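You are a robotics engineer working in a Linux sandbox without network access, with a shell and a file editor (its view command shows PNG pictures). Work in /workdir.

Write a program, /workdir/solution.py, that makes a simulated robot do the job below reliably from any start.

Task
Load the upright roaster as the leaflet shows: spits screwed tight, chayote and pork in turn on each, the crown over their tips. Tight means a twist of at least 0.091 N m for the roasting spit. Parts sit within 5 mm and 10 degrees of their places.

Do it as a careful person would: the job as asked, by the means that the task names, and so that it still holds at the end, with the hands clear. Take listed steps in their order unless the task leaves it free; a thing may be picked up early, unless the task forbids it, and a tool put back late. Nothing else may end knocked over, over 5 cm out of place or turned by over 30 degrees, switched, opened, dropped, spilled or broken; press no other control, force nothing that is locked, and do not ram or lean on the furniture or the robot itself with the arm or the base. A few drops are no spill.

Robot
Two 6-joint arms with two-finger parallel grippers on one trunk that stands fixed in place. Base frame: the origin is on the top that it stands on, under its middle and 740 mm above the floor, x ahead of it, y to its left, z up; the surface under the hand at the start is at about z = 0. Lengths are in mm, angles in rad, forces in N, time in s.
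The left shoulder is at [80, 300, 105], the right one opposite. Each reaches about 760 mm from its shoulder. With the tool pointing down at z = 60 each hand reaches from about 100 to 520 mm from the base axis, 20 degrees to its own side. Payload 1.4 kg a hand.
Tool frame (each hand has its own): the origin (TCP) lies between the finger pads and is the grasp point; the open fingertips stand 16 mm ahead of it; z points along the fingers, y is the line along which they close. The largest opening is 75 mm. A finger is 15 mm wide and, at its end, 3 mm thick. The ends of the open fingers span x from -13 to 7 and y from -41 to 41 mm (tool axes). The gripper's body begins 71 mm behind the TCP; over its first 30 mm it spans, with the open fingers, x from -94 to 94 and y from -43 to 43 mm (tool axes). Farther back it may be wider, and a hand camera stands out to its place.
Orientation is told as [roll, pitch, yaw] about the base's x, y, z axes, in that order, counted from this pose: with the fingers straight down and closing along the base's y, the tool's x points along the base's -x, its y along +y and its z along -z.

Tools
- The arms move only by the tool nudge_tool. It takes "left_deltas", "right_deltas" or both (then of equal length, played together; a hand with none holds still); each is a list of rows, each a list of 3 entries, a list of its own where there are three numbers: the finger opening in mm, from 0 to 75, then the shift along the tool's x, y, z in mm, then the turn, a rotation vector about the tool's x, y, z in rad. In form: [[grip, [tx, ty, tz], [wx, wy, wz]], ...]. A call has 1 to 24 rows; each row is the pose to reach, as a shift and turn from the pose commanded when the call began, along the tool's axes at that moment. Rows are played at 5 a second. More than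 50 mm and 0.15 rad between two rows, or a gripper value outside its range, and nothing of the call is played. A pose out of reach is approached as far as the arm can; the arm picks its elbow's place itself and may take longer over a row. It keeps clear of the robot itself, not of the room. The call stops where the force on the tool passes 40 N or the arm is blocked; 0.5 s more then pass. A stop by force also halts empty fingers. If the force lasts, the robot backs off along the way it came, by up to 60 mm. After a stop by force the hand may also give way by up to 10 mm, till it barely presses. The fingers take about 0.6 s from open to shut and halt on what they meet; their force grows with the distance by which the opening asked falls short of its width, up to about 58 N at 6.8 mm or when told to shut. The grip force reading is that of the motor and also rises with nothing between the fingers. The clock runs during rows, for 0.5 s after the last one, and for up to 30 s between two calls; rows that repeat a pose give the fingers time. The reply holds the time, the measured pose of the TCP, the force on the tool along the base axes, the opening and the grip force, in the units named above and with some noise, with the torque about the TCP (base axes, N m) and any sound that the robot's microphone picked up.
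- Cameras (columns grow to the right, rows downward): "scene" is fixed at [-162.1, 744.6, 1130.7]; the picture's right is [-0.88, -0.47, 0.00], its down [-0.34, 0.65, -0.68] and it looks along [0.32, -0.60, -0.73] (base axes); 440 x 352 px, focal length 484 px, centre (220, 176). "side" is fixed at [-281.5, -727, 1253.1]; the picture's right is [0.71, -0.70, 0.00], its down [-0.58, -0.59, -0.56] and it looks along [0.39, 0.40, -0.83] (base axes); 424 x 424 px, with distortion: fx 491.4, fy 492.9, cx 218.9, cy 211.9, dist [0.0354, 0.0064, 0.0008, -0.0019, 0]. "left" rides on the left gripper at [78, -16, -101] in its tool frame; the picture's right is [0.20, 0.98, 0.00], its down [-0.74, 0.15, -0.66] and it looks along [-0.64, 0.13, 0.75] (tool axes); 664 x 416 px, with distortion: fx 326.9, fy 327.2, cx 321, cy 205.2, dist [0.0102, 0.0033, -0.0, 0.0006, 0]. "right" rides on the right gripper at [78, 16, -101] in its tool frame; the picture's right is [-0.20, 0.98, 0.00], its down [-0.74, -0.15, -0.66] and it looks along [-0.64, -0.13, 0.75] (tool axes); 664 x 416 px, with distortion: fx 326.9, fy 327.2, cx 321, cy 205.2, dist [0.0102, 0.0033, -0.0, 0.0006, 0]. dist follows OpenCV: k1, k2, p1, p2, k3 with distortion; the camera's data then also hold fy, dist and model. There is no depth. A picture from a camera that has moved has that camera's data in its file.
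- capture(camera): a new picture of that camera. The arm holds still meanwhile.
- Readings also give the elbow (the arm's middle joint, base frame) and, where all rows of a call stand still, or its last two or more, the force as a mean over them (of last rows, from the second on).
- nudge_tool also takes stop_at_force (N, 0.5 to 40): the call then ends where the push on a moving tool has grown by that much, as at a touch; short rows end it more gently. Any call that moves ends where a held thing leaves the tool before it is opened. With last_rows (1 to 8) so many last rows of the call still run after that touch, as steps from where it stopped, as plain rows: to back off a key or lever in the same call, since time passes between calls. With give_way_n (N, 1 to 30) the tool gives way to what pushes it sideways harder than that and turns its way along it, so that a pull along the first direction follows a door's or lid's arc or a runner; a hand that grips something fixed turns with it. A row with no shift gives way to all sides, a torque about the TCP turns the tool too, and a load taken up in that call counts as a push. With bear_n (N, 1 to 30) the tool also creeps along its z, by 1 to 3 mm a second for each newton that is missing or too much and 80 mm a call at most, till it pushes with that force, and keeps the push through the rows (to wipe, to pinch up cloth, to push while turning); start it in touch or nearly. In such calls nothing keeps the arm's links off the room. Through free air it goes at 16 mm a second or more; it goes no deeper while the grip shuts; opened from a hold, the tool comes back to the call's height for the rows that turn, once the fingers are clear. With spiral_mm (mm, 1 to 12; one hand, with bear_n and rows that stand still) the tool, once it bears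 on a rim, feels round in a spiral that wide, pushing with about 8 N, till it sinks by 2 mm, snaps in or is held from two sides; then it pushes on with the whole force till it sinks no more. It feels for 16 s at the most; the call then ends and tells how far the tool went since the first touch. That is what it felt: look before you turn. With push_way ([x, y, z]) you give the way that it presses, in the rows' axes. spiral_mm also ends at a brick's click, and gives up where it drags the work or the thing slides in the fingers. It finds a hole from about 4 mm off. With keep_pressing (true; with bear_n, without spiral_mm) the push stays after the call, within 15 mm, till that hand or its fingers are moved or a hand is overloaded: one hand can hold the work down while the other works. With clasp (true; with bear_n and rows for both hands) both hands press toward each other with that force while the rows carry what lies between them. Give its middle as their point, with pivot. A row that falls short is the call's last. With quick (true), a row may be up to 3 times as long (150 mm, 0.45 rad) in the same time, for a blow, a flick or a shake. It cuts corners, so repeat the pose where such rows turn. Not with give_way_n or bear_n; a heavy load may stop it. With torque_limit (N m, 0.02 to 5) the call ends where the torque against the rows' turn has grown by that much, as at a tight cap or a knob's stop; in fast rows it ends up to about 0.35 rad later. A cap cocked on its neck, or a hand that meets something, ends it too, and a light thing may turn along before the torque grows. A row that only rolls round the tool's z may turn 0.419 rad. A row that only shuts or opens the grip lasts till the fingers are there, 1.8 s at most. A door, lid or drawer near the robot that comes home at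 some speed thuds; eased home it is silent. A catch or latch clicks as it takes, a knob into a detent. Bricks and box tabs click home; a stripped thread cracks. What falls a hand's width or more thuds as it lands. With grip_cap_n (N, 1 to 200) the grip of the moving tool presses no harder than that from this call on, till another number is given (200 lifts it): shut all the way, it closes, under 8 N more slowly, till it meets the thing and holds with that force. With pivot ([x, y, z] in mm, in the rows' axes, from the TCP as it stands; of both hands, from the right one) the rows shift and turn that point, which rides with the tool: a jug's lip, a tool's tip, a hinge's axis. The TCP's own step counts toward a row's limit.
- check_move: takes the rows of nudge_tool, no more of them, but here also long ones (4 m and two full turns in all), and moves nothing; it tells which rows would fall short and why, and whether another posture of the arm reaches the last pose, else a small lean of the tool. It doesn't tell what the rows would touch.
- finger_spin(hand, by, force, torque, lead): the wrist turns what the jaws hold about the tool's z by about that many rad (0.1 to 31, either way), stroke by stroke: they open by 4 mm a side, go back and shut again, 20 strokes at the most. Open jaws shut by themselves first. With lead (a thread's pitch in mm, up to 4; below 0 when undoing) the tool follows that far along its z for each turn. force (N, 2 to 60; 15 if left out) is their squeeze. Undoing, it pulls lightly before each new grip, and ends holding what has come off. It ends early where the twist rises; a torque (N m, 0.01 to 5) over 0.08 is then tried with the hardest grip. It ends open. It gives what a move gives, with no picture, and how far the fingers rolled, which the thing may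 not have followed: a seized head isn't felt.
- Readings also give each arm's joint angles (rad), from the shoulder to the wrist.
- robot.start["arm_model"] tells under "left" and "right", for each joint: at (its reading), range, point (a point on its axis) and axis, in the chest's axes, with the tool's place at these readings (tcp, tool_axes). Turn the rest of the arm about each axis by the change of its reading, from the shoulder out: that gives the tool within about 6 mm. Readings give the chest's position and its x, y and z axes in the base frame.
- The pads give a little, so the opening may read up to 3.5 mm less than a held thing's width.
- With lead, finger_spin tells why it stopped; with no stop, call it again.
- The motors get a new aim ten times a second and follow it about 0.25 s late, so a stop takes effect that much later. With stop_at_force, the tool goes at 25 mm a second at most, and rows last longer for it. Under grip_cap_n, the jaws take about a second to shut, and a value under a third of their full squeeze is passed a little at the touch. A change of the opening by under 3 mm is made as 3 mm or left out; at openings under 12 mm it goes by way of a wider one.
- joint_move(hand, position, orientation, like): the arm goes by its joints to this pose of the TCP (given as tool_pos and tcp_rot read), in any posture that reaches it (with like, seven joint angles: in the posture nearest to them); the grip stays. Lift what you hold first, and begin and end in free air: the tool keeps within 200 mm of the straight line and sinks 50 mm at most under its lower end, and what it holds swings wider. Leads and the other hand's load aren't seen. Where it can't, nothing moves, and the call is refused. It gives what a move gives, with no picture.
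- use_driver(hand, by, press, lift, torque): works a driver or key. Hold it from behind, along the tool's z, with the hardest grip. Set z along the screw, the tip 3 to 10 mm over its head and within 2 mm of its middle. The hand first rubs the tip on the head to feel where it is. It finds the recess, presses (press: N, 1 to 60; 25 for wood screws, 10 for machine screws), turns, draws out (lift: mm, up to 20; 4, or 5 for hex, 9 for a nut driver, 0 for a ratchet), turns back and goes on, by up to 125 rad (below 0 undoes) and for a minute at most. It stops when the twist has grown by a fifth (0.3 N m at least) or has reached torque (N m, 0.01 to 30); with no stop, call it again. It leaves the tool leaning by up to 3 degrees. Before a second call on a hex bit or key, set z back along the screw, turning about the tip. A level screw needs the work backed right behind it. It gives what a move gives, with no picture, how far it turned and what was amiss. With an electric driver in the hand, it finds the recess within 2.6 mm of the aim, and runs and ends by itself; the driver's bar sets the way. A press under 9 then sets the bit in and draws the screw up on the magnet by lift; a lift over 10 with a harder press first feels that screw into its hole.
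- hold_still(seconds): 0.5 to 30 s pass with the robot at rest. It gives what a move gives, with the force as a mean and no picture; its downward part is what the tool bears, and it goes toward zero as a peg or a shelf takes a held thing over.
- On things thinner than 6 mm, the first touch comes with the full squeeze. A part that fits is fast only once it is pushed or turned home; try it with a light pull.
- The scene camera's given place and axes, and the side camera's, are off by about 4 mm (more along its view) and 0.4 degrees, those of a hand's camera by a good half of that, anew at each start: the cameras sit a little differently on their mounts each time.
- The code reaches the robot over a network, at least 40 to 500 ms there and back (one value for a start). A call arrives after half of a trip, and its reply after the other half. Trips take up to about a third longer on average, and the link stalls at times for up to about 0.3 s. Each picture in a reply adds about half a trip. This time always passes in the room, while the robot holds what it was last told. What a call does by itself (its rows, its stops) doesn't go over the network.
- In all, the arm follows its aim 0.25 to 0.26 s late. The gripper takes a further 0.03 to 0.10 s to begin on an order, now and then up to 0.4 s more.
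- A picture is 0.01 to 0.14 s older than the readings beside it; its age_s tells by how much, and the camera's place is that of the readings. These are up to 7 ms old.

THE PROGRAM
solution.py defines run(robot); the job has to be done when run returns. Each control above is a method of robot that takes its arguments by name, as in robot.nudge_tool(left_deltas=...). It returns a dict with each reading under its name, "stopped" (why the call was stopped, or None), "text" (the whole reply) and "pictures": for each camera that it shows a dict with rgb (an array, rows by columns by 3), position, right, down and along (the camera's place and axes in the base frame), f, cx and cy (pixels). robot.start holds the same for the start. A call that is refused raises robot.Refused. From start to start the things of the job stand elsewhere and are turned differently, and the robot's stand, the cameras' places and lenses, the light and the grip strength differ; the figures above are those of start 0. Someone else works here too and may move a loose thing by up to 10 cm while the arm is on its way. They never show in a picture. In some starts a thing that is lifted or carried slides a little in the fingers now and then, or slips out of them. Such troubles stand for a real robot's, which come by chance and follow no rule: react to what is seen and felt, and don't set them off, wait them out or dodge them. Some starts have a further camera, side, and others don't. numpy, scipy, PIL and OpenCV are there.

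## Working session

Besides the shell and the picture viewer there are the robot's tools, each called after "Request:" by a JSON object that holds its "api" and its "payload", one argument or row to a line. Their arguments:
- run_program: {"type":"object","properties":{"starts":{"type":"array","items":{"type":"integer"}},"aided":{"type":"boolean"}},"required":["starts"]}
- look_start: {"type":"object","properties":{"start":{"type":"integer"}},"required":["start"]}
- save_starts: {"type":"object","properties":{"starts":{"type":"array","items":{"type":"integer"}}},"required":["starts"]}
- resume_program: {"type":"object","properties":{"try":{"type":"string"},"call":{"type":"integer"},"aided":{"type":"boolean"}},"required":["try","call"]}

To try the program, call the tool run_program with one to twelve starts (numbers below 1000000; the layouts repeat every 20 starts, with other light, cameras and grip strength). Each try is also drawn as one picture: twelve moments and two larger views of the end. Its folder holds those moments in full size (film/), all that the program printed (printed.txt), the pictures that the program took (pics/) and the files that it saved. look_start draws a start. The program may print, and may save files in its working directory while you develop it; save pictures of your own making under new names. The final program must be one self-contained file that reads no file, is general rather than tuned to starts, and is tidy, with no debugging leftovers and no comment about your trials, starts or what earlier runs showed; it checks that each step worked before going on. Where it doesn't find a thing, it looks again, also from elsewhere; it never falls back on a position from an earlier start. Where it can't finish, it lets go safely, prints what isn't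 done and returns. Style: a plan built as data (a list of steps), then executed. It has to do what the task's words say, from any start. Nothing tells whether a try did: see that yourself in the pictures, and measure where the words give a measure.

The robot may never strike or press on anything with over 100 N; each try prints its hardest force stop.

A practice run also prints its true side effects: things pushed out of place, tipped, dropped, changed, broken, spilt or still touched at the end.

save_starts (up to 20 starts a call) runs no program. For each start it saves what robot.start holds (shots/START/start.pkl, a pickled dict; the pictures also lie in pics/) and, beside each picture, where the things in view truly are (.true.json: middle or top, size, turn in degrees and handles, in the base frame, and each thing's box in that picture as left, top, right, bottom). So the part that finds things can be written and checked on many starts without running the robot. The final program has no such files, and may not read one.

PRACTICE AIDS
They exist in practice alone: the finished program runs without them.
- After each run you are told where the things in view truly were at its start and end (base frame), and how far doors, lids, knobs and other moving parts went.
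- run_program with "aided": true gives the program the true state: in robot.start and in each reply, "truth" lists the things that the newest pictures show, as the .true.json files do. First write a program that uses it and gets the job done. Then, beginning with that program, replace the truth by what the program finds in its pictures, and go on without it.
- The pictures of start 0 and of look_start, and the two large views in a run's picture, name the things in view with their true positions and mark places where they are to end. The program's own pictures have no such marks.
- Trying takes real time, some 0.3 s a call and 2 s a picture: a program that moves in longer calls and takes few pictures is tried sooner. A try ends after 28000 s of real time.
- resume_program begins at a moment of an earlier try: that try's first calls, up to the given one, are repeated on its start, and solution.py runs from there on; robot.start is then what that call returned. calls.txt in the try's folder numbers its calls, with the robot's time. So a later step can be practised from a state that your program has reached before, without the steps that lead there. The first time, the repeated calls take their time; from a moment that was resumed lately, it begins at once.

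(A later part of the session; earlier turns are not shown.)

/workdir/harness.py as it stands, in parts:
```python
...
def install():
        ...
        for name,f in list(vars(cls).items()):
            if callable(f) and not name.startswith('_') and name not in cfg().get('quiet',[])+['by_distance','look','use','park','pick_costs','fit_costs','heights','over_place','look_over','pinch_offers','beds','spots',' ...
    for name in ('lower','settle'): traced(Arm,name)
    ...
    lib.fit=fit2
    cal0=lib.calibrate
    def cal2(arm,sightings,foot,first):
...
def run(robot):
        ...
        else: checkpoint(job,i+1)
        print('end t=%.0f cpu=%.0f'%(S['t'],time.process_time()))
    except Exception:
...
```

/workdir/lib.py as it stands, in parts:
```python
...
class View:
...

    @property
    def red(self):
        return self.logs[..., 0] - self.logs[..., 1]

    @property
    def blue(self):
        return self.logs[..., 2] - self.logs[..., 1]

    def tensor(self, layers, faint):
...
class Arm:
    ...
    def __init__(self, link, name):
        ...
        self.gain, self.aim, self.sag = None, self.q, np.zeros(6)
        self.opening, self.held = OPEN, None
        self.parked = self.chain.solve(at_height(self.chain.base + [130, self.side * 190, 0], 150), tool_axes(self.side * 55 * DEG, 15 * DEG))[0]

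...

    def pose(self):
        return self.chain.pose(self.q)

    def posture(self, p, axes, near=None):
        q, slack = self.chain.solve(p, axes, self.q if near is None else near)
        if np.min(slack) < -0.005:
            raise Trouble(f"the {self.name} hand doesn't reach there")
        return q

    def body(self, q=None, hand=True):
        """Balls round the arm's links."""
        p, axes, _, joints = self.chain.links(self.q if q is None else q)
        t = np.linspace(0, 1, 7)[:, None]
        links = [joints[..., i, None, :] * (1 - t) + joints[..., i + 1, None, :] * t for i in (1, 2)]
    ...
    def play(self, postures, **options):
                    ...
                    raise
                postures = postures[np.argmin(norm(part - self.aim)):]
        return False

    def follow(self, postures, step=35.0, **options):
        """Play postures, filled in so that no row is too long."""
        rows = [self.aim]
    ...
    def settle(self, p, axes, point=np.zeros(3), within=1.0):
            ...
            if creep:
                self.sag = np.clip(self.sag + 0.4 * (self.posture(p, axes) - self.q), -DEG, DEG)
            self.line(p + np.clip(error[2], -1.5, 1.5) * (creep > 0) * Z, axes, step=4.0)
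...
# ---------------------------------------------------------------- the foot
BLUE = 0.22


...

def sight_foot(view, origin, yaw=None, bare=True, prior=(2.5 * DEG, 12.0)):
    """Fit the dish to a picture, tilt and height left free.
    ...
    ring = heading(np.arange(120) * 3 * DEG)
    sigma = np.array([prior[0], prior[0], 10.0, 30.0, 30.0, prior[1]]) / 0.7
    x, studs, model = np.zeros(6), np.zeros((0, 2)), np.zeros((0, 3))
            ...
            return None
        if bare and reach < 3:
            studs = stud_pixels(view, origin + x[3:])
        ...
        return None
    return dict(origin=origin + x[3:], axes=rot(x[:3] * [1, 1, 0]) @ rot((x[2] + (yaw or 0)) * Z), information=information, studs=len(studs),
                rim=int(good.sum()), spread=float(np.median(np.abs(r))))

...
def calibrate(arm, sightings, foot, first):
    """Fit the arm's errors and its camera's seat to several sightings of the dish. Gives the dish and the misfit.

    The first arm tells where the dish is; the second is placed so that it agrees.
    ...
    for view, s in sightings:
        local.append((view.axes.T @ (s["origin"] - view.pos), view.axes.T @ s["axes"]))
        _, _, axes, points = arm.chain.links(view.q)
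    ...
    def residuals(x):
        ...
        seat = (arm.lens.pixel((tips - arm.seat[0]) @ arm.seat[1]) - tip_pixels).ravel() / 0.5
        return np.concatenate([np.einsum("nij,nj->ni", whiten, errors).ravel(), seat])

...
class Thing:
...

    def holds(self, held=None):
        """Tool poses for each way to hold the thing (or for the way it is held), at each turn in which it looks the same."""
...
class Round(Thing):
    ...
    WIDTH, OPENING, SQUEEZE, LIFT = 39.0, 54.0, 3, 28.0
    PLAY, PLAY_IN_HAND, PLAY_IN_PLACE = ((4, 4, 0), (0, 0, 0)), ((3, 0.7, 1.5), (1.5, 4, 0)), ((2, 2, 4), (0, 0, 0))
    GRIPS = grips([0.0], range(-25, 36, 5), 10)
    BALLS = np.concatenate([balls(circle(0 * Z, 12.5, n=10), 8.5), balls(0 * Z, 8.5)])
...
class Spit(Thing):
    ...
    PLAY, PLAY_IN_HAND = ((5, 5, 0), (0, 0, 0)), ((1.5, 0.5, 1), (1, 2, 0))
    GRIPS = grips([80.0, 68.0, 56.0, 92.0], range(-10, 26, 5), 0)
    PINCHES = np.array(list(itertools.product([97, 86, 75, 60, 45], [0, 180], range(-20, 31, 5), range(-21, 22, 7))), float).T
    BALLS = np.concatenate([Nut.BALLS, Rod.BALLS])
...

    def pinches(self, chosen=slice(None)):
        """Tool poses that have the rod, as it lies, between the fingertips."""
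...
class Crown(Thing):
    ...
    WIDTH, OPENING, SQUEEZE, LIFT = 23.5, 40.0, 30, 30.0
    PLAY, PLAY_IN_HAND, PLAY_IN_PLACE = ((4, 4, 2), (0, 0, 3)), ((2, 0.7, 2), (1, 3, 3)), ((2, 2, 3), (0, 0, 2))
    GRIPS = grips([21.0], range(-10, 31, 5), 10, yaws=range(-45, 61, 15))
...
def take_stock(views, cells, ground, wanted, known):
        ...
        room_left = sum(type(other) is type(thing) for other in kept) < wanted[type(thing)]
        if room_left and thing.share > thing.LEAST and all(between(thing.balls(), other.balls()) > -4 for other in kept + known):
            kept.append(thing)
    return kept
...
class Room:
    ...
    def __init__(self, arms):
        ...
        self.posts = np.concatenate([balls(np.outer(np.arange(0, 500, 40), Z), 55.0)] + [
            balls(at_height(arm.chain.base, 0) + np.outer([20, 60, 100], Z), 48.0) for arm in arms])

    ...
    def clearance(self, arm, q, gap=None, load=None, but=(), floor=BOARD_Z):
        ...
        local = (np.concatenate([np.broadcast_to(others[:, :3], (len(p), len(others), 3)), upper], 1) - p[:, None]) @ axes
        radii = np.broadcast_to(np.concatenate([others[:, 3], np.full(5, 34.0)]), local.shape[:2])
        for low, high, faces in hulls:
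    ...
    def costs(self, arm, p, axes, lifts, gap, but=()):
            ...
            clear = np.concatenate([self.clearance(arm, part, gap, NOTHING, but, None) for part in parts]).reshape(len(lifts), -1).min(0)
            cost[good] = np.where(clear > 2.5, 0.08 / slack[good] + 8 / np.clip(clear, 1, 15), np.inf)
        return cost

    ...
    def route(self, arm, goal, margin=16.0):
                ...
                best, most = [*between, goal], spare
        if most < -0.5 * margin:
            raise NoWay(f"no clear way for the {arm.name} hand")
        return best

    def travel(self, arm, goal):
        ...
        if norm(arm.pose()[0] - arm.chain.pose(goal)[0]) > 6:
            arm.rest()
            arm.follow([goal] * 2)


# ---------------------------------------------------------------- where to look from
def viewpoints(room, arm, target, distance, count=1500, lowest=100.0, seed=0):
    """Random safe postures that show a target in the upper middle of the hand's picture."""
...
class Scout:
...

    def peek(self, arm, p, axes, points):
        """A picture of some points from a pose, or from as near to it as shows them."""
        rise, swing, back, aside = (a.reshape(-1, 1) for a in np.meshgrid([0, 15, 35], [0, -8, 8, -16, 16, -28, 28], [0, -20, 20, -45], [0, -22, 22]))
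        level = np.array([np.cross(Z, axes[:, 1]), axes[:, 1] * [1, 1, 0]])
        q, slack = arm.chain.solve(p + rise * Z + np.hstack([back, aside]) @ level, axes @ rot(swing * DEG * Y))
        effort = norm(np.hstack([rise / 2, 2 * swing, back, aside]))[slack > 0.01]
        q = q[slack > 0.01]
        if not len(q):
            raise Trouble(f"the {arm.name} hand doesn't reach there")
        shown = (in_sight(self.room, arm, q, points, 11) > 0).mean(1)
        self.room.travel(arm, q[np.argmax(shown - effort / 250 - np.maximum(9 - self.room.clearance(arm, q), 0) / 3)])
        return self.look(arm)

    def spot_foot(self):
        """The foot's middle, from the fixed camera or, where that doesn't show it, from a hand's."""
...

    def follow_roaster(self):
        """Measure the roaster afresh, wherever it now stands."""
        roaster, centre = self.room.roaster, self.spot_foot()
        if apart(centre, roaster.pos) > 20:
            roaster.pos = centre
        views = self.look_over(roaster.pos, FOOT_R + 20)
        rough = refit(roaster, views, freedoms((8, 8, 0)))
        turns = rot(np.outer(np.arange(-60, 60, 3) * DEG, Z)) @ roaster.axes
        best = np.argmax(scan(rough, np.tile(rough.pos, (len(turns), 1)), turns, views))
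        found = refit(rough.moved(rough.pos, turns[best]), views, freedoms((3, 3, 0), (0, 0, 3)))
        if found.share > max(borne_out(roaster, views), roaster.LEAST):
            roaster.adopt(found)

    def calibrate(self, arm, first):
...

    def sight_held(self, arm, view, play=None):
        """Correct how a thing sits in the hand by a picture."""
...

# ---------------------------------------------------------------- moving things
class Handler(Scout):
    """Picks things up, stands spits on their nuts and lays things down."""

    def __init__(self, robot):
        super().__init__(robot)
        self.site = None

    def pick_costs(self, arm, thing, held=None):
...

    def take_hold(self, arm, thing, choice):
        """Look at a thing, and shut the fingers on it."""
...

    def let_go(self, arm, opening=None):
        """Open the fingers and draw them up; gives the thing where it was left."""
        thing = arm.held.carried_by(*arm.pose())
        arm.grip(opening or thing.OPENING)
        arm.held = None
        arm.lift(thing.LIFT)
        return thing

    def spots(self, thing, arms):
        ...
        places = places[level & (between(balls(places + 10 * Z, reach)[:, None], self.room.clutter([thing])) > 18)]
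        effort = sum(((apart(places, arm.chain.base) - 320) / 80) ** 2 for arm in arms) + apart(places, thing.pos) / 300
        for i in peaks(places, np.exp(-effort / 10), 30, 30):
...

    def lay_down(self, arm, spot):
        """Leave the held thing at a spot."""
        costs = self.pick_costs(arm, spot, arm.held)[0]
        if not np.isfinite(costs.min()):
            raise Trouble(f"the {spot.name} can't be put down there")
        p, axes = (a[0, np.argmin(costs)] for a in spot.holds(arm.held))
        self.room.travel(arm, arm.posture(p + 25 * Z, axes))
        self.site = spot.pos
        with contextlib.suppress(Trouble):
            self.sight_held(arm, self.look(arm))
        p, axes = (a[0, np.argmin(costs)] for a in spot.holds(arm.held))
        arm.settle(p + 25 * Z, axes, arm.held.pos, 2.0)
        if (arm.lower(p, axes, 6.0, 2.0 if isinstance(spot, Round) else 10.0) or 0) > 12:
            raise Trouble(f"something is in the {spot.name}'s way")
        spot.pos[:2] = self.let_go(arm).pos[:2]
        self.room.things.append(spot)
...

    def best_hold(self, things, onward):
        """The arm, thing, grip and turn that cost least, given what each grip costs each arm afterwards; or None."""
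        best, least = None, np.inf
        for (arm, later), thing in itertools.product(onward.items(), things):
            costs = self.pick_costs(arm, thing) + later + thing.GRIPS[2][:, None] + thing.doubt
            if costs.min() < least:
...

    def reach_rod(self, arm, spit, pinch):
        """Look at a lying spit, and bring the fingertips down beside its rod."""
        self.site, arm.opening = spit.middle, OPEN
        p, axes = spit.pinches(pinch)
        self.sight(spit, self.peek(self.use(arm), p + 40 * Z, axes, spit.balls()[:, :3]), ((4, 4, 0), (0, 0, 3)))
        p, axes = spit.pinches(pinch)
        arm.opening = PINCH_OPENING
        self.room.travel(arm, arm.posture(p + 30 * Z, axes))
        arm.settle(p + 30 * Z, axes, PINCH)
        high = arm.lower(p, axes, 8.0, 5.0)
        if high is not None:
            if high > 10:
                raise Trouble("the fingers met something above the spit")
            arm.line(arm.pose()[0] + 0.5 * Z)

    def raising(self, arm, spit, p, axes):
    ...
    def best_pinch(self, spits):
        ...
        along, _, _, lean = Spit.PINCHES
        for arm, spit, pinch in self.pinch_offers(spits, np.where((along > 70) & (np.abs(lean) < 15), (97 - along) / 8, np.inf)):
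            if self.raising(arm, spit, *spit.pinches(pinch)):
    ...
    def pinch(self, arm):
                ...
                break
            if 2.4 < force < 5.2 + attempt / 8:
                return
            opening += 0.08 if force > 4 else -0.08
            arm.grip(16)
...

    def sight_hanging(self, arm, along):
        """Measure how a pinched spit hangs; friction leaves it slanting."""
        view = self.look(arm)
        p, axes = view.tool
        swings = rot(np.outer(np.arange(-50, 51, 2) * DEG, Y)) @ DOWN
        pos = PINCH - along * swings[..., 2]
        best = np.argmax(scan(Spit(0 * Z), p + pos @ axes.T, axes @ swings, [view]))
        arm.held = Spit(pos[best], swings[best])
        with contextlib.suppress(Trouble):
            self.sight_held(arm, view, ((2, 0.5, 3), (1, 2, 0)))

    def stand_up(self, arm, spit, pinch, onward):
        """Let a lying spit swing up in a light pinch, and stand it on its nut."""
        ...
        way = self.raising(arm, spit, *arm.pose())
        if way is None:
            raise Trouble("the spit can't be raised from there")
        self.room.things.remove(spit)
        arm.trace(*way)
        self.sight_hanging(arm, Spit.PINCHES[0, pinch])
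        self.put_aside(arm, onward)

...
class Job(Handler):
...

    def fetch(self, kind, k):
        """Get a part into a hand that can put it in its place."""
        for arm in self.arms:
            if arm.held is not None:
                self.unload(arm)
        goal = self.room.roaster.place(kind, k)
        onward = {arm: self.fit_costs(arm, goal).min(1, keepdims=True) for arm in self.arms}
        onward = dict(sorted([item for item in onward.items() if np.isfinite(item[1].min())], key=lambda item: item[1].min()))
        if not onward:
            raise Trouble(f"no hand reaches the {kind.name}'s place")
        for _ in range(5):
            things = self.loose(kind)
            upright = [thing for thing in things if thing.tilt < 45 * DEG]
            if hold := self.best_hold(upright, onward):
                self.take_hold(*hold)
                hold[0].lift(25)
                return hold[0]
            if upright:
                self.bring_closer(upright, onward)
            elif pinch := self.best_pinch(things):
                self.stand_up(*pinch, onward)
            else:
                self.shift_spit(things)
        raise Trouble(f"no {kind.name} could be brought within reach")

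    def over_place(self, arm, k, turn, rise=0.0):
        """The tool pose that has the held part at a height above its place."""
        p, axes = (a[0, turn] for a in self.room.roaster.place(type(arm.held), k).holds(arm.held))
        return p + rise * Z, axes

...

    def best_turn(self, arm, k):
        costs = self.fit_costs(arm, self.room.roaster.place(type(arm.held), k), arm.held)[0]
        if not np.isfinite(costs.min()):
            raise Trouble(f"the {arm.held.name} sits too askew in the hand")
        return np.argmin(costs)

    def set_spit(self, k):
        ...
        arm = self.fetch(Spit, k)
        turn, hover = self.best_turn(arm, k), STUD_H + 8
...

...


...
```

```bash
cd /workdir; cat > e1.py <<'E'
from ed import *
method('calibrate','''def landmarks(views, rounds):
    """Where pictures show the flat rounds: for each sighting the posture, the ray in the camera's axes, the height, and which round."""
    marks = []
    for view in views:
        for i, thing in enumerate(rounds):
            if thing.tilt == 0 and sharpness(view, circle(thing.pos, 28, n=8)).min() > 0.45:
                found = fit(thing, [view], freedoms((3, 3, 0)), count=48, rounds=7)
                if found.share > 0.4:
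                    marks.append((view.q, unit(found.pos - view.pos) @ view.axes, thing.pos[2], i))
        view.shed()
    return marks


def calibrate(arm, sightings, foot, first, marks=()):
    """Fit the arm's errors and its camera's seat to sightings of the dish and of landmarks. Gives the dish and the misfit.

    The first arm tells where the dish is; the second is placed so that it agrees.
    """
    play = np.array([0.1, 0.08, 0.08, 0.12, 0.15, 0.4]) * DEG
    tips, tip_pixels = fingertip_pixels(arm, [view for view, _ in sightings])
    q = np.array([view.q for view, _ in sightings])
    home = arm.nominal.solve(at_height(arm.nominal.base, 130) + 340 * X, DOWN)[0]
    local, whiten = [], []
    for view, s in sightings:
        local.append((s["eye"][1].T @ (s["origin"] - s["eye"][0]), s["eye"][1].T @ s["axes"]))
        _, _, axes, points = arm.chain.links(view.q)
        jac = np.concatenate([axes, np.cross(axes, s["origin"] - points)], 1).T * play
        spread = np.linalg.inv(s["information"] + np.diag([1, 1, 1e-3, 1e-4, 1e-4, 1e-4])) * 0.7 ** 2
        whiten.append(np.linalg.inv(np.linalg.cholesky(spread + jac @ jac.T + np.diag([1e-6] * 3 + [0.1] * 3))))
    origins, frames = (np.array(a) for a in zip(*local))
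    yaw = bearing(sightings[0][1]["axes"][:, 0])
    yaw = yaw if first else yaw + wrap(bearing(foot.axes[:, 0]) - yaw, 120 * DEG)
    sigma = np.concatenate([np.array([1.5, 1, 1, 3, 2, 3, 1, 1]) * DEG, [2.5, 2.5, 3] if first else [15, 15, 3],
                            [2.0] * 3, [0.2 * DEG] * 3, [50, 50, 1] if first else [0.05, 0.05, 1e-4]])
    mean = np.concatenate([np.zeros(17), foot.pos[:2], [yaw]])

    def scatter(q, rays, heights, which):
        eyes, lenses = arm.camera(*arm.chain.pose(q))
        rays, same = np.einsum("nij,nj->ni", lenses, rays), which == which[:, None]
        hits = eyes[:, :2] + rays[:, :2] * ((heights - eyes[:, 2]) / rays[:, 2])[:, None]
        return (hits - same @ hits / same.sum(1, keepdims=True)).ravel() / MARK_SD

    def residuals(x):
        arm.chain = arm.nominal.bent(x[:6], x[6:8], x[8:11], home)
        arm.seat = arm.nominal_seat[0] + x[11:14], arm.nominal_seat[1] @ rot(x[14:17])
        pos, axes = arm.camera(*arm.chain.pose(q))
        turns = rotvec(axes @ frames @ rot(-x[19] * Z))
        errors = np.concatenate([turns, pos + np.einsum("nij,nj->ni", axes, origins) - at_height(x[17:19], 0)], 1)
        seat = (arm.lens.pixel((tips - arm.seat[0]) @ arm.seat[1]) - tip_pixels).ravel() / 0.5
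        return np.concatenate([np.einsum("nij,nj->ni", whiten, errors).ravel(), seat, scatter(*map(np.array, zip(*marks))) if marks else []])

    x = mean
    for soft in (100.0, 10.0, 2.5):
        x, r, _ = robust_fit(residuals, x, np.minimum(sigma / 300, 0.01), sigma, mean, soft=soft)
    return Roaster(x[17:19], x[19]) if first else foot, float(np.sqrt(np.mean(np.minimum(r ** 2, 25))))
''',0)
ed('''information=information, studs=len(studs),
                rim=int(good.sum()), spread=float(np.median(np.abs(r))))''','''information=information, studs=len(studs),
                eye=(view.pos, view.axes))''')
ed('BLUE = 0.22\n','BLUE, MARK_SD = 0.22, 1.5\n')
E
cat ed.py | head -30; python3 e1.py && python3 build.py
cat > t52.py <<'E'
from harness import *
import glob,lib
def load(d):
    _,job,_=pickle.load(open(sorted(glob.glob(d+'/ck_*'))[1],'rb'))
    views,a,r,truth=pickle.load(open(sorted(glob.glob(d+'/stock_*'))[0],'rb'))
    return job,[fat(v) for v in views],r,truth
for d in sys.argv[1:]:
    job,views,things,truth=load(d); foot=job.room.roaster
    rounds=[t for t in things if isinstance(t,Round)]
    for arm in job.arms:
        mine=[v for v in views if norm(arm.chain.pose(v.q)[0]-v.tool[0])<.01]
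        S_=[]; yaw=None
        for v in mine[:10]:
            c=find_foot(v)
            if c is not None and (s:=sight_foot(v,c,yaw)) and s['studs']>=2: S_.append((v,s)); yaw=bearing(s['axes'][:,0])
        t=time.time(); marks=landmarks(mine,rounds); t=time.time()-t
        cells=grid([160,-100],[480,520],25,40).reshape(-1,3)*[1,arm.side,1]
        q,sl=arm.chain.solve(cells,tool_axes(bearing(cells-arm.chain.base),10*DEG)); q=q[sl>.03]
        p0=arm.chain.pose(q)[0]; out=[]
        for sd in (1.5,.8):
            lib.MARK_SD=sd; _,m=calibrate(arm,S_,foot,False,marks); p1=arm.chain.pose(q)[0]
            E=[]
            for qq,ray,z,i in marks:
                e,l=arm.camera(*arm.chain.pose(qq)); ry=l@ray; h=e+ry*(z-e[2])/ry[2]
                T=min((x['centre'] for x in truth),key=lambda c:norm(c-h)); E.append(h-T)
            E=np.array(E); out.append('sd%.1f fit%.2f dz[%.1f %.1f] mean%s sd%s'%(sd,m,(p1-p0)[:,2].min(),(p1-p0)[:,2].max(),E.mean(0)[:2],E.std(0)[:2]))
        print(d[-2:],arm.name,len(S_),len(marks),'%.0fs'%t,*out,sep=' | ')
E
python3 t52.py runs/044_start4{0,1,2,4}
```

```text
"""ed(file, old, new)"""
import glob
def ed(old,new,count=1):
    hits=[f for f in sorted(glob.glob('/workdir/src/*.py')) if old in open(f).read()]
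    assert len(hits)==1,(hits,old[:80])
    s=open(hits[0]).read(); assert s.count(old)==count,(s.count(old),old[:80])
    open(hits[0],'w').write(s.replace(old,new))
def method(name,new,indent=4):
    """replace a whole def"""
    import re
    pad=' '*indent; pat=re.compile(r'^%sdef %s\(.*?(?=^%s(?:def |@)|^\S|\Z)'%(pad,name,pad) if indent else r'^def %s\(.*?(?=^\S|\Z)'%name,re.S|re.M)
    hits=[(f,m) for f in sorted(glob.glob('/workdir/src/*.py')) for m in [list(pat.finditer(open(f).read()))] if m]
    assert len(hits)==1 and len(hits[0][1])==1,(name,hits)
    f,(m,)=hits[0]; s=open(f).read(); old=m.group(0); tail=old[len(old.rstrip('\n')):]
    open(f,'w').write(s[:m.start()]+(new.strip('\n')+tail if new.strip() else tail[2:])+s[m.end():])Traceback (most recent call last):
  File "/workdir/t52.py", line 21, in <module>
    lib.MARK_SD=sd; _,m=calibrate(arm,S_,foot,False,marks); p1=arm.chain.pose(q)[0]
                        ~~~~~~~~~^^^^^^^^^^^^^^^^^^^^^^^^^
  File "/workdir/lib.py", line 732, in calibrate
    tips, tip_pixels = fingertip_pixels(arm, [view for view, _ in sightings])
                       ~~~~~~~~~~~~~~~~^^^^^^^^^^^^^^^^^^^^^^^^^^^^^^^^^^^^^^
  File "/workdir/lib.py", line 698, in fingertip_pixels
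    bright = np.max([v.grey / np.median(v.grey[v.free > 0]) for v in views], 0).astype(np.float32)
             ~~~~~~^^^^^^^^^^^^^^^^^^^^^^^^^^^^^^^^^^^^^^^^^^^^^^^^^^^^^^^^^^^^
    return _wrapreduction(a, np.maximum, 'max', axis, None, out,
                          keepdims=keepdims, initial=initial, where=where)
    return ufunc.reduce(obj, axis, dtype, out, **passkwargs)
           ~~~~~~~~~~~~^^^^^^^^^^^^^^^^^^^^^^^^^^^^^^^^^^^^^
ValueError: zero-size array to reduction operation maximum which has no identity
```

```bash
cd /workdir; python3 - <<'E'
from harness import *
import glob
d='runs/044_start40'
_,job,_=pickle.load(open(sorted(glob.glob(d+'/ck_*'))[1],'rb'))
views,a,r,truth=pickle.load(open(sorted(glob.glob(d+'/stock_*'))[0],'rb'))
print(len(views),[v.get('n') for v in views])
for arm in job.arms: print([round(float(norm(arm.chain.pose(v['q'])[0]-v['tool'][0])),2) for v in views])
v=fat(views[0]); print(find_foot(v), v.free.mean())
E
```

```text
42 [7, 9, 11, 13, 15, 18, 20, 22, 24, 26, 28, 30, 32, 34, 36, 38, 40, 42, 44, 46, 48, 50, 52, 55, 57, 59, 61, 63, 65, 67, 70, 72, 74, 76, 78, 80, 82, 84, 86, 89, 91, 93]
[522.0, 400.75, 342.99, 338.41, 356.93, 311.06, 271.15, 450.98, 326.85, 165.06, 139.89, 73.92, 138.62, 225.29, 593.36, 823.9, 1068.76, 985.26, 1006.97, 973.16, 1021.87, 593.85, 775.73, 0.0, 0.0, 0.0, 0.0, 0.0, 0.0, 0.0, 0.0, 0.0, 0.0, 0.0, 0.0, 0.0, 0.0, 0.0, 0.0, 0.0, 0.0, 0.0]
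[0.0, 0.0, 0.0, 0.0, 0.0, 0.0, 0.0, 0.0, 0.0, 0.0, 0.0, 0.0, 0.0, 0.0, 0.0, 0.0, 0.0, 0.0, 0.0, 0.0, 0.0, 0.0, 0.0, 63.0, 42.13, 248.92, 91.66, 213.78, 76.66, 74.0, 149.2, 149.73, 361.55, 19.56, 331.52, 517.52, 571.29, 736.06, 473.81, 155.8, 38.2, 220.17]
[ 338.2 -149.5   -0.7] 0.5972471617238183
```

```bash
cd /workdir; sed -i 's/^            c=find_foot(v)$/            v.free=arm.finger_mask(v.gap); c=find_foot(v)/' t52.py; python3 t52.py runs/044_start4{0,1,2,4}
```

```text
40 | left | 10 | 15 | 1s | sd1.5 fit0.48 dz[-0.6 0.2] mean[0.7 1.5] sd[0.7 1. ] | sd0.8 fit0.60 dz[-1.4 0.1] mean[0.9 1.6] sd[0.7 1. ]
40 | right | 9 | 24 | 1s | sd1.5 fit0.61 dz[-1.2 0.7] mean[ 0.3 -2.4] sd[1.5 2.6] | sd0.8 fit0.84 dz[-1.6 0.8] mean[-0.  -2.2] sd[1.6 2.3]
41 | left | 10 | 21 | 1s | sd1.5 fit0.64 dz[-1.1 0.5] mean[ 1.3 -0.5] sd[1.3 1. ] | sd0.8 fit0.84 dz[-1.8 0.7] mean[ 1.  -0.6] sd[1.3 0.8]
41 | right | 10 | 16 | 1s | sd1.5 fit0.62 dz[-0.3 0.0] mean[ 1.3 -4.4] sd[1.9 2. ] | sd0.8 fit0.75 dz[-0.7 -0.1] mean[ 1.3 -4.4] sd[1.8 2. ]
42 | left | 10 | 14 | 0s | sd1.5 fit0.52 dz[-0.1 0.0] mean[0.9 0.7] sd[1.  1.2] | sd0.8 fit0.58 dz[-0.1 0.1] mean[0.9 0.7] sd[1.1 1.2]
42 | right | 10 | 21 | 1s | sd1.5 fit0.68 dz[-1.1 0.1] mean[-0.6 -3.2] sd[1.9 1.1] | sd0.8 fit0.90 dz[-1.9 0.1] mean[-0.7 -3.2] sd[1.7 1. ]
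44 | left | 10 | 27 | 1s | sd1.5 fit0.48 dz[-0.5 0.1] mean[0.4 0.8] sd[0.8 0.9] | sd0.8 fit0.66 dz[-1.3 -0.1] mean[0.3 0.6] sd[0.8 0.8]
44 | right | 10 | 14 | 1s | sd1.5 fit0.99 dz[-0.3 0.4] mean[-0.3 -3. ] sd[0.8 2. ] | sd0.8 fit1.07 dz[-0.4 0.3] mean[-0.2 -2.9] sd[0.7 2. ]
```

```bash
cd /workdir; cat > e2.py <<'E'
from ed import *
method('landmarks','',0)
ed('first, marks=()):\n    """Fit the arm\'s errors and its camera\'s seat to sightings of the dish and of landmarks.','first):\n    """Fit the arm\'s errors and its camera\'s seat to several sightings of the dish.')
ed('local.append((s["eye"][1].T @ (s["origin"] - s["eye"][0]), s["eye"][1].T @ s["axes"]))','local.append((view.axes.T @ (s["origin"] - view.pos), view.axes.T @ s["axes"]))')
s=open('src/f_cal.py').read() if 'def scatter' in open('src/f_cal.py').read() else open('src/d_foot.py').read()
a=s.index('    def scatter'); b=s.index('    def residuals(x):',a)
ed(s[a:b],'')
ed(', seat, scatter(*map(np.array, zip(*marks))) if marks else []])',', seat])')
ed('''information=information, studs=len(studs),
                eye=(view.pos, view.axes))''','''information=information, studs=len(studs))''')
ed('BLUE, MARK_SD = 0.22, 1.5\n','BLUE = 0.22\n')
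ed('yaw=None, bare=True, prior=(2.5 * DEG, 12.0)):','yaw=None):')
ed('np.array([prior[0], prior[0], 10.0, 30.0, 30.0, prior[1]]) / 0.7','np.array([2.5 * DEG, 2.5 * DEG, 10.0, 30.0, 30.0, 12.0]) / 0.7')
ed('if bare and reach < 3:','if reach < 3:')
E
python3 e2.py; python3 build.py; grep -n -B3 "^def calibrate" lib.py | head; cat > pinches.py <<'E'
import sys,re,glob
from lib import *
for d in sorted(sum((glob.glob('runs/'+a+'*') for a in sys.argv[1:]),[])):
    try: L=open(d+'/log.txt').read().split('\n')
    except: continue
    for i,l in enumerate(L):
        m=re.search(r'> stand_up (\w+) spit@\[(.*?)\] tilt(\d+) yaw(-?\d+) (\d+)',l)
        if not m: continue
        j=next((k for k in range(i+1,len(L)) if '< stand_up' in L[k] or '> put_aside' in L[k] or '> best_hold' in L[k]),len(L)-1); T='\n'.join(L[i:j+1])
        if '> pinch' not in T: continue
        low=re.findall(r'< lower (\S+)',T); F=re.findall(r'gap (\S+) (\S+)',T); fit_=re.findall(r'fit \S+ spit@\S* ?.*?tilt(\d+).*?share (\S+) ?(vs truth \[.*?\])?',T)
        tries=len([1 for g,f in F if float(g)>14 and float(g)<17])
        print(d[5:],m[1][0],m[2],'t'+m[3],Spit.PINCHES[:,int(m[5])],'low',low[:1],'tries',tries,'F',F[-2:], fit_[1:],'LOST' if 'TROUBLE' in T else '')
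E
python3 pinches.py 03 04 | sed "s/[',]//g; s/  */ /g" | tail -32
```

```text
710-
711-
712-
713:def calibrate(arm, sightings, foot, first):
042_start23 l 199.8 34.1 15.2 t96 [ 86. 180. -20. -7.] low [4.44] tries 4 F [(6.7 5.0) (6.7 5.2)] [(2 0.18 )] LOST
044_start40 l 380.6 339.2 12.8 t90 [ 97. 180. 0. 0.] low [5.81] tries 4 F [(6.5 5.6) (6.8 5.8)] [(22 0.39 vs truth [1.9 6.4 3.4])] 
044_start40 l 443.5 237.8 25.5 t98 [97. 0. 10. 0.] low [9.81] tries 4 F [(6.8 3.7) (6.2 0.0)] [] LOST
044_start40 l 449.2 259.4 21.2 t98 [97. 0. 10. 0.] low [8.52] tries 5 F [(6.8 4.5) (6.8 5.1)] [(13 0.47 vs truth [-0.1 0.7 6.9])] 
044_start40 l 283.5 89.7 25.2 t96 [97. 0. 0. 0.] low [2.54] tries 0 F [(6.8 3.8) (6.8 3.9)] [(32 0.00 )] LOST
044_start41 l 405.5 357.8 26.3 t95 [97. 0. 5. 0.] low [1.33] tries 1 F [(6.6 4.8) (6.8 5.1)] [(4 0.46 vs truth [-2.4 -2.2 6.8])] 
044_start41 l 334.9 416.9 28.5 t98 [97. 0. 0. 0.] low [2.72] tries 4 F [(6.8 2.9) (6.8 3.1)] [(2 0.46 vs truth [-4.2 1.5 9.6])] 
044_start41 l 477. 101.4 14.4 t96 [97. 0. 20. 0.] low [5.20] tries 1 F [(6.6 4.9) (5.7 0.0)] [] LOST
044_start42 l 367.6 272.2 26.4 t96 [97. 0. 5. 0.] low [7.73] tries 1 F [(6.6 2.7) (5.9 0.0)] [(28 0.24 )] LOST
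044_start42 l 321. 315.4 25.1 t96 [97. 0. 0. 0.] low [3.63] tries 5 F [(6.6 5.5) (6.6 5.9)] [(5 0.45 vs truth [-4.3 -2.5 10.7])] 
044_start42 l 369.1 271.8 25.5 t94 [97. 0. 5. 0.] low [-1.47] tries 1 F [(6.6 4.5) (6.6 4.6)] [(1 0.44 )] 
044_start42 l 395.9 472.5 31.2 t102 [ 97. 180. 0. 0.] low [8.33] tries 10 F [(4.7 0.1) (4.7 0.0)] [] LOST
044_start42 l 397. 472.6 30. t104 [ 75. 180. 0. 0.] low [7.39] tries 1 F [(6.6 3.6) (6.6 4.6)] [(6 0.38 vs truth [ 0.7 0.7 14.9])] 
044_start44 l 350.1 345.5 26.5 t96 [97. 0. 0. 0.] low [2.25] tries 1 F [(6.6 4.6) (6.6 5.2)] [(2 0.46 vs truth [-3.6 -1.8 14.3])] 
```

```bash
cd /workdir; cat > t53.py <<'E'
from harness import *
from ds import sheet
import lib
views,a,r,truth=pickle.load(open(sys.argv[1],'rb')); views=[fat(v) for v in views]
c=np.array([float(x) for x in sys.argv[2:4]]+[20.])
rf=lib.refit; F=[]
def refit2(t,v,w,*k):
    x=rf(t,v,w,*k)
    if apart(x.middle,c)<70: F.append(x); print(desc(t),'->',desc(x),'%.2f'%x.share,'overlap %.1f'%min(between(x.balls(),o.balls()) for o in a[3]),[round(borne_out(p(x.pos,x.axes),best_views(x,v,5)),2) for p in x.PARTS])
    return x
lib.refit=refit2
take_stock(views,*a)
x=max(F,key=lambda t:t.share) if F else Spit(c)
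ims=[crop(v,c,85,260,[(drawn(x,v),(0,0,255))]) for v in best_views(x,views,5)]
sheet(ims,5)
E
python3 t53.py runs/044_start41/stock_0369.pkl 353 63
```

```text
spit@[396.4  24.6  21.7] tilt88 yaw140 -> spit@[396.8  27.1  20.3] tilt89 yaw140 0.38 overlap -4.3 [0.26, 0.72, 0.3]
spit@[281.5  69.5  38.7] tilt104 yaw-10 -> spit@[284.4  69.7  35.1] tilt103 yaw-10 0.11 overlap -0.6 [0.07, 0.18, 0.11]
spit@[301.3  97.7  38.7] tilt104 yaw-35 -> spit@[299.5  97.3  38.7] tilt103 yaw-35 0.03 overlap -1.1 [0.0, 0.48, 0.23]
spit@[334.   91.6   8. ] tilt0 yaw0 -> spit@[334.6  91.6   8. ] tilt0 yaw0 0.14 overlap -7.9 [0.19, 0.17, 0.08]
```

View /workdir/v/a.png

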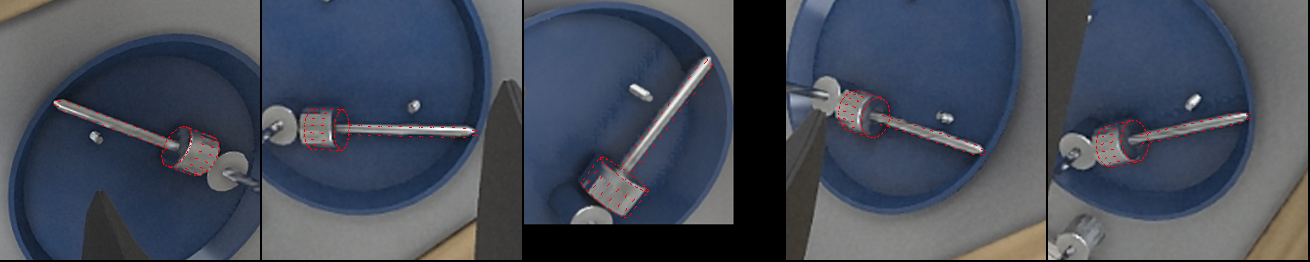

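```bash
cd /workdir; cat > e3.py <<'E'
from ed import *
# --- stock
ed('''        if room_left and thing.share > thing.LEAST and all(between(thing.balls(), other.balls()) > -4 for other in kept + known):
''','''        inside = between(balls(thing.balls()[:, :3], 0)[:, None], np.concatenate([other.balls() for other in kept + known])) < 0
        if room_left and thing.share > thing.LEAST and inside.mean() < 0.1:
''')
# --- parts
ed('''    @property
    def middle(self):''','''    def bounds(self):
        """Points a little outside the thing."""
        centres, radii = self.balls()[:, :3], self.BALLS[:, 3:]
        return centres + (radii + 3) * unit(centres - self.middle)

    @property
    def middle(self):''')
ed('itertools.product([97, 86, 75, 60, 45], [0, 180]','itertools.product([88, 76, 62, 46], [0, 180]')
ed('grips([80.0, 68.0, 56.0, 92.0], range(-10, 26, 5), 0)','grips([80.0, 68.0, 56.0, 92.0], range(-10, 36, 5), 0)')
ed('grips([0.0], range(-25, 36, 5), 10)','grips([0.0], range(-25, 41, 5), 10)')
ed('''    def holds(self, held=None):''','''    @property
    def play(self):
        """How far off its pose may be when the hand comes for it."""
        return self.PLAY

    def holds(self, held=None):''')
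ed('''    def pinches(self, chosen''','''    @property
    def play(self):
        return self.PLAY if self.tilt < 45 * DEG else ((5, 5, 3), (0, 0, 3))

    def pinches(self, chosen''')
ed('PLAY, PLAY_IN_HAND, PLAY_IN_PLACE = ((4, 4, 0), (0, 0, 0))','PLAY, PLAY_IN_HAND, PLAY_IN_PLACE = ((5, 5, 0), (0, 0, 0))')
ed('PLAY, PLAY_IN_HAND, PLAY_IN_PLACE = ((4, 4, 2), (0, 0, 3))','PLAY, PLAY_IN_HAND, PLAY_IN_PLACE = ((5, 5, 2), (0, 0, 3))')
# --- arm
ed('''        self.opening, self.held = OPEN, None
''','''        self.opening, self.held, self.shunned = OPEN, None, []
''')
ed('''    def pose(self):
        return self.chain.pose(self.q)
''','''    @property
    def loaded(self):
        """Whether the fingers still feel what they took."""
        return self.held is not None and abs(self.gap - self.held.WIDTH) < 5 and self.read("finger_force") > 1

    def pose(self):
        return self.chain.pose(self.q)
''')
method('posture','''    def posture(self, p, axes, near=None):
        q, slack = self.chain.solve(p, axes, near)
        if np.min(slack) < -0.005:
            raise NoWay(f"the {self.name} hand doesn't reach there")
        return q

    def reluctance(self, q):
        """A cost for postures like those in which something has just gone wrong."""
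        return sum(8 * np.exp(-(norm(q - bad) / 0.3) ** 2) for bad in self.shunned)
''')
ed('self.sag + 0.4 * (self.posture(p, axes) - self.q)','self.sag + 0.4 * (self.posture(p, axes, self.q) - self.q)')
ed('arm.posture(p + np.outer(rises, Z), axes), kind','arm.posture(p + np.outer(rises, Z), axes, arm.q), kind')
ed('''                postures = postures[np.argmin(norm(part - self.aim)):]
        return False
''','''                postures = postures[np.argmin(norm(part - self.aim)):]
        if self.held is not None and not self.loaded:
            raise Slipped(f"the {self.held.name} is no longer in the {self.name} hand")
        return False
''')
method('lower','''    def lower(self, p, axes, early=6.0, beyond=6.0, force=8.0):
        """Go down to a pose and a little beyond it, feeling for a touch. Tells how far above the pose it came; None without one.

        The joints' friction stops the hand too, but only a touch stops it twice at one height.
        """
        heights = [np.inf]
        while len(heights) < 10:
            far = self.pose()[0][2] > p[2] + early + 2 and len(heights) == 1
            if not (far and self.line(p + early * Z, axes, step=5.0, rest=0, stop_at_force=force + 3)
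                    or self.line(p - beyond * Z, axes, step=1.2, stop_at_force=force)):
                return None
            heights.append(self.pose()[0][2] - p[2])
            if heights[-2] - heights[-1] < 1.0:
                break
        return heights[-1]
''')
# --- room
ed('''        radii = np.broadcast_to(np.concatenate([others[:, 3], np.full(5, 34.0)])''','''        radii = np.broadcast_to(np.concatenate([others[:, 3], np.full(5, 44.0)])''')
ed('np.outer([20, 60, 100], Z), 48.0)','np.outer([20, 60, 100], Z), 56.0)')
ed('''0.08 / slack[good] + 8 / np.clip(clear, 1, 15), np.inf)
''','''0.08 / slack[good] + 8 / np.clip(clear, 1, 15) + arm.reluctance(q[-1, good]), np.inf)
''')
ed('''        if most < -0.5 * margin:
''','''        if most < -0.5 * margin:
            arm.shunned.append(goal)
''')
ed('''            arm.rest()
            arm.follow([goal] * 2)
''','''            arm.rest()
            arm.follow([goal] * 2)

    def go(self, arm, p, axes):
        self.travel(arm, arm.posture(p, axes))
''')
# --- scout
method('peek','''    def peek(self, arm, p, axes, points):
        """A picture of some points from a pose, or from as near to it as shows them all from above."""
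        steps = [0, 15, 35, 60], [0, -20, 20, -45], [0, -22, 22], [0, -8, 8, -16, 16, -28, 28], [0, -30, 30, -60, 60]
        rise, back, aside, swing, turn = (a.reshape(-1, 1) for a in np.meshgrid(*steps))
        level = np.array([np.cross(Z, axes[:, 1]), axes[:, 1] * [1, 1, 0]])
        q, slack = arm.chain.solve(p + rise * Z + np.hstack([back, aside]) @ level, rot(turn * DEG * Z) @ axes @ rot(swing * DEG * Y))
        effort = norm(np.hstack([rise / 2, back, aside, 2 * swing, turn]))[slack > 0.01]
        q = q[slack > 0.01]
        if not len(q):
            raise NoWay(f"the {arm.name} hand doesn't reach there")
        shown = np.minimum(in_sight(self.room, arm, q, points, 11), 1).mean(1) ** 3
        self.room.travel(arm, q[np.argmax(shown - effort / 250 - np.maximum(9 - self.room.clearance(arm, q), 0) / 3)])
        return self.look(arm)
''')
method('follow_roaster','''    def follow_roaster(self):
        """Measure the roaster afresh, wherever it now stands."""
        roaster, fits = self.room.roaster, []
        views = self.look_over(roaster.pos, FOOT_R + 50)
        for centre in [roaster.pos] + [centre for view in views if (centre := find_foot(view)) is not None]:
            rough = refit(roaster.moved(at_height(centre, 0), roaster.axes), views, freedoms((6, 6, 0)))
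            turns = rot(np.outer(np.arange(-60, 60, 3) * DEG, Z)) @ roaster.axes
            best = np.argmax(scan(rough, np.tile(rough.pos, (len(turns), 1)), turns, views))
            fits += [refit(rough.moved(rough.pos, axes), views, freedoms((3, 3, 0), (0, 0, 3))) for axes in (turns[best], roaster.axes)]
        found = max(fits, key=lambda thing: thing.share)
        if found.share > roaster.LEAST + 0.1:
            roaster.adopt(found)
''')
ed('''    def sight_held(self, arm, view, play=None):''','''    def examine(self, arm, thing, p, axes):
        """Correct a thing's pose by a picture from near a tool pose or, failing that, from higher up."""
        arm.opening = OPEN
        with contextlib.suppress(Missing):
            return self.sight(thing, self.peek(self.use(arm), p, axes, thing.bounds()), thing.play)
        return self.sight(thing, self.peek(arm, p + 45 * Z, axes, thing.bounds()), thing.play)

    def sight_held(self, arm, view, play=None):''')
# --- handler
method('take_hold','''    def hold_costs(self, arm, thing, later):
        """For each grip and turn, the whole cost of taking a thing, given what it costs later on."""
        return self.pick_costs(arm, thing) + later + thing.GRIPS[2][:, None] + thing.doubt

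    def take_hold(self, arm, thing, later):
        """Look at a thing, and shut the fingers on it. Gives the grip and turn."""
        self.site = thing.middle
        p, axes = (a[cheapest(self.hold_costs(arm, thing, later))] for a in thing.holds())
        self.examine(arm, thing, p + thing.LIFT * Z, axes)
        choice = cheapest(self.hold_costs(arm, thing, later) + 4 * norm(rotvec(axes.T @ thing.holds()[1])))
        p, axes = (a[choice] for a in thing.holds())
        arm.opening = thing.OPENING
        self.room.go(arm, p + thing.LIFT * Z, axes)
        arm.settle(p + thing.LIFT * Z, axes, PAD, 1.5)
        feel = isinstance(thing, Round) and thing.tilt == 0
        high = arm.lower(p, axes, 5.0, 8.0 if feel else 0.0, 6.0)
        if high is not None:
            if high > 9:
                raise Trouble(f"the fingers met something above the {thing.name}")
            if feel:
                thing.pos[2] = (arm.pose()[0] + np.concatenate(fingers(arm.gap)) @ axes.T)[:, 2].min() - thing.BOTTOM
            arm.line(arm.pose()[0] + 1.5 * Z)
        self.grasp(arm, thing)
        return choice
''')
ed('''# ---------------------------------------------------------------- moving things
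''','''# ---------------------------------------------------------------- moving things
def cheapest(costs):
    if not np.isfinite(costs.min()):
        raise NoWay("no grip is within reach")
    return np.unravel_index(np.argmin(costs), costs.shape)


''')
method('best_hold','''    def best_hold(self, things, onward):
        """The arm and thing that cost least, with what each grip costs that arm later on; or None."""
        offers = [(self.hold_costs(arm, thing, later).min(), (arm, thing, later)) for arm, later in onward.items() for thing in things]
        return min([(np.inf, None)] + offers, key=lambda offer: offer[0])[1]
''')
ed('''for arm in arms) + apart(places, thing.pos) / 300''','''for arm in arms) + apart(places, thing.pos) / 60 / len(arms) ** 2''')
method('lay_down','''    def lay_down(self, arm, spot):
        """Leave the held thing at a spot."""
        choice = cheapest(self.pick_costs(arm, spot, arm.held))
        p, axes = (a[choice] for a in spot.holds(arm.held))
        self.room.go(arm, p + 25 * Z, axes)
        self.site = spot.pos
        with contextlib.suppress(Trouble):
            self.sight_held(arm, self.look(arm))
        p, axes = (a[choice] for a in spot.holds(arm.held))
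        arm.settle(p + 25 * Z, axes, arm.held.pos, 2.0)
        if (arm.lower(p, axes, 6.0, 2.0 if isinstance(spot, Round) else 8.0) or 0) > 15:
            raise Trouble(f"something is in the {spot.name}'s way")
        spot.pos[:2] = self.let_go(arm).pos[:2]
        self.room.things.append(spot)
''')
method('reach_rod','''    def reach_rod(self, arm, spit, pinch):
        """Look at a lying spit, and bring the fingertips down beside its rod; to the ground, where that is near."""
        self.site = spit.middle
        p, axes = spit.pinches(pinch)
        self.examine(arm, spit, p + 40 * Z, axes)
        p, axes = spit.pinches(pinch)
        arm.opening = PINCH_OPENING
        self.room.go(arm, p + 30 * Z, axes)
        arm.settle(p + 30 * Z, axes, PINCH)
        high = arm.lower(p, axes, 8.0, 5.0)
        if high is not None:
            if high > 12:
                raise Trouble("the fingers met something above the spit")
            arm.line(arm.pose()[0] + 0.5 * Z)
''')
ed('''np.where((along > 70) & (np.abs(lean) < 15), (97 - along) / 8, np.inf))''','''np.where((along > 55) & (np.abs(lean) < 15), ((along - 76) / 12) ** 2, np.inf))''')
ed('if 2.4 < force < 5.2 + attempt / 8:','if 3.2 < force < 6 + attempt / 8:')
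ed('opening += 0.08 if force > 4 else -0.08','opening += 0.08 if force > 4.5 else -0.08')
method('sight_hanging','''    def sight_hanging(self, arm, along):
        """Measure how a pinched spit hangs; friction leaves it slanting, and it has crept down a little."""
        view = self.look(arm)
        p, axes = view.tool
        swings = rot(np.outer(np.arange(-50, 51, 2) * DEG, Y)) @ DOWN
        pos = PINCH - (along + 8) * swings[..., 2]
        best = np.argmax(scan(Spit(0 * Z), p + pos @ axes.T, axes @ swings, [view]))
        arm.held = Spit(pos[best], swings[best])
        with contextlib.suppress(Trouble):
            self.sight_held(arm, view, ((2, 0.5, 5), (1, 2, 0)))
''')
ed('def stand_up(self, arm, spit, pinch, onward):','def stand_up(self, arm, spit, pinch):')
ed('''        self.sight_hanging(arm, Spit.PINCHES[0, pinch])
        self.put_aside(arm, onward)''','''        self.sight_hanging(arm, Spit.PINCHES[0, pinch])
        self.put_aside(arm)''')
method('fetch','''    def fetch(self, kind, k):
        """Get a part into a hand that can put it in its place; first of all one that has strayed into the dish."""
        roaster = self.room.roaster
        onward = {arm: self.fit_costs(arm, roaster.place(kind, k)).min(1, keepdims=True) for arm in self.arms}
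        onward = dict(sorted([item for item in onward.items() if np.isfinite(item[1].min())], key=lambda item: item[1].min()))
        if not onward:
            raise Trouble(f"no hand reaches the {kind.name}'s place")
        for _ in range(8):
            for arm in self.arms:
                if arm.held is not None:
                    self.unload(arm)
            things = self.loose(kind)
            things = [thing for thing in things if apart(thing.middle, roaster.pos) < FOOT_R] or things
            upright = [thing for thing in things if thing.tilt < 45 * DEG]
            try:
                if hold := self.best_hold(upright, onward):
                    self.take_hold(*hold)
                    hold[0].lift(25)
                    return hold[0]
                if upright:
                    self.bring_closer(upright, onward)
                elif pinch := self.best_pinch(things):
                    self.stand_up(*pinch)
                else:
                    self.shift_spit(things)
            except NoWay:
                self.worker.shunned.append(self.worker.q)
        raise Trouble(f"no {kind.name} could be brought within reach")
''')
ed('''        if way is None:
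            raise Trouble("the spit can't be raised from there")''','''        if way is None:
            raise Trouble("the spit can't be raised from where it lies")''')
ed('''        arm, _, choice = hold
        self.take_hold(*hold)
''','''        arm, choice = hold[0], self.take_hold(*hold)
''')
method('best_turn','')
ed('turn, hover = self.best_turn(arm, k), STUD_H + 8','turn, hover = self.best_turn(arm, k), STUD_H + 8')
ed('''    def set_spit(self, k):''','''    def best_turn(self, arm, k):
        return cheapest(self.fit_costs(arm, self.room.roaster.place(type(arm.held), k), arm.held))[1]

    def set_spit(self, k):''')
ed('''        kind = type(arm.held)
        arm.grip(kind.WIDTH + 14)
        arm.held = None
''','''        kind, arm.held = type(arm.held), None
        arm.grip(kind.WIDTH + 14)
''')
ed('''        arm.grip(opening or thing.OPENING)
        arm.held = None
''','''        arm.held = None
        arm.grip(thing.OPENING)
''')
ed('def let_go(self, arm, opening=None):','def let_go(self, arm):')
ed('''        for _ in range(3):
            self.line_up(arm, k, turn, hover)
            arm.settle(*self.over_place(arm, k, turn, hover - 4), arm.held.pos)
            before = arm.held.pos
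            if not arm.line(*self.over_place(arm, k, turn, hover - 24), step=2.0, stop_at_force=5):
''','''        for nudge in (0, 0, 2.5, -2.5):
            self.line_up(arm, k, turn, hover)
            p, axes = self.over_place(arm, k, turn, hover - 24)
            p = p + nudge * unit(axes[:, 0] * [1, 1, 0])
            arm.settle(p + 20 * Z, axes, arm.held.pos)
            before = arm.held.pos
            if arm.lower(p, axes, 20.0, 0.0, 5.0) is None:
''')
method('recover','''    def recover(self):
        """After a failed step: put down what is held, and look afresh at where the hand was at work."""
        arm, site, self.site = self.worker, self.site, None
        if site is None:
            return
        arm.shunned.append(arm.q)
        if arm.loaded:
            self.unload(arm)
        else:
            site = site if arm.held is None else arm.pose()[0]
            arm.held = None
            arm.grip(min(max(arm.gap + 10, arm.opening), OPEN))
            arm.lift(40)
        self.site = None
        if apart(site, self.room.roaster.pos) < FOOT_R:
            self.follow_roaster()
        self.look_round(at_height(site, 0))

    def move_on(self):
        """Forget the troubles of a step that is done."""
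        self.site = None
        for arm in self.arms:
            arm.shunned.clear()
''')
ed('''            step(job, *arguments)
            return True''','''            step(job, *arguments)
            job.move_on()
            return True''')
ed('TRIES = 5','TRIES = 6')
E
python3 e3.py && python3 build.py && python3 -c "import lib" && python3 - <<'E'
import re
s=open('/workdir/harness.py').read()
s=s.replace("'raising','look_from']","'raising','look_from','hold_costs','move_on']")
s=s.replace("print('end t=%.0f cpu=%.0f'%(S['t'],time.process_time()))","import resource; print('end t=%.0f cpu=%.0f mem=%d'%(S['t'],time.process_time(),resource.getrusage(0).ru_maxrss/1000))")
open('/workdir/harness.py','w').write(s)
E
/usr/bin/time -f %MkB python3 t41.py runs/044_start41/stock_0369.pkl runs/044_start40/stock_00*.pkl 2>&1 | cut -c1-300 || python3 t41.py runs/044_start41/stock_0369.pkl
```

```text
bash: line 759: /usr/bin/time: No such file or directory
```

```bash
cd /workdir; cat > e4.py <<'E'
from ed import *
method('posture','''    def posture(self, p, axes, near):
        q, slack = self.chain.solve(p, axes, near)
        if np.min(slack) < -0.005:
            raise Trouble(f"the {self.name} hand doesn't reach there")
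        return q
''')
method('go','''    def go(self, arm, p, axes):
        q, slack = arm.chain.solve(p, axes)
        if slack < 0:
            raise NoWay(f"the {arm.name} hand doesn't reach there")
        self.travel(arm, q)
''')
E
python3 e4.py; python3 build.py; echo "import resource; print(resource.getrusage(0).ru_maxrss/1000)" >> t41.py; python3 t41.py runs/044_start41/stock_0369.pkl runs/044_start40/stock_00*.pkl 2>&1 | cut -c1-300;  python3 -c "
import lib,resource;print(resource.getrusage(0).ru_maxrss/1000)"; cat /sys/fs/cgroup/memory.max; grep -n "^import\|^from" ds.py
```

```text
runs/044_start41/stock_0369.pkl 23 18s ['spit@[396.8  27.1  20.3] tilt89 yaw140 0.38', 'spit@[501.9  37.4   0. ] tilt0 yaw0 0.33'] [([353.0, 63.0, 22.0], 89), ([407.0, 14.0, 64.0], 0)]
runs/044_start40/stock_0093.pkl 42 20s ['spit@[445. 238.  23.] tilt97 yaw10 0.38', 'spit@[499.9  78.7  27.9] tilt102 yaw-84 0.37', 'spit@[380.6 339.2  12.8] tilt90 yaw-110 0.37'] [([357.0, 283.0, 14.0], 90), ([495.0, 244.0, 19.0], 98)]
274.028
80.904
1:import pickle,sys,time,glob
2:from lib import *cat: /sys/fs/cgroup/memory.max: No such file or directory
```

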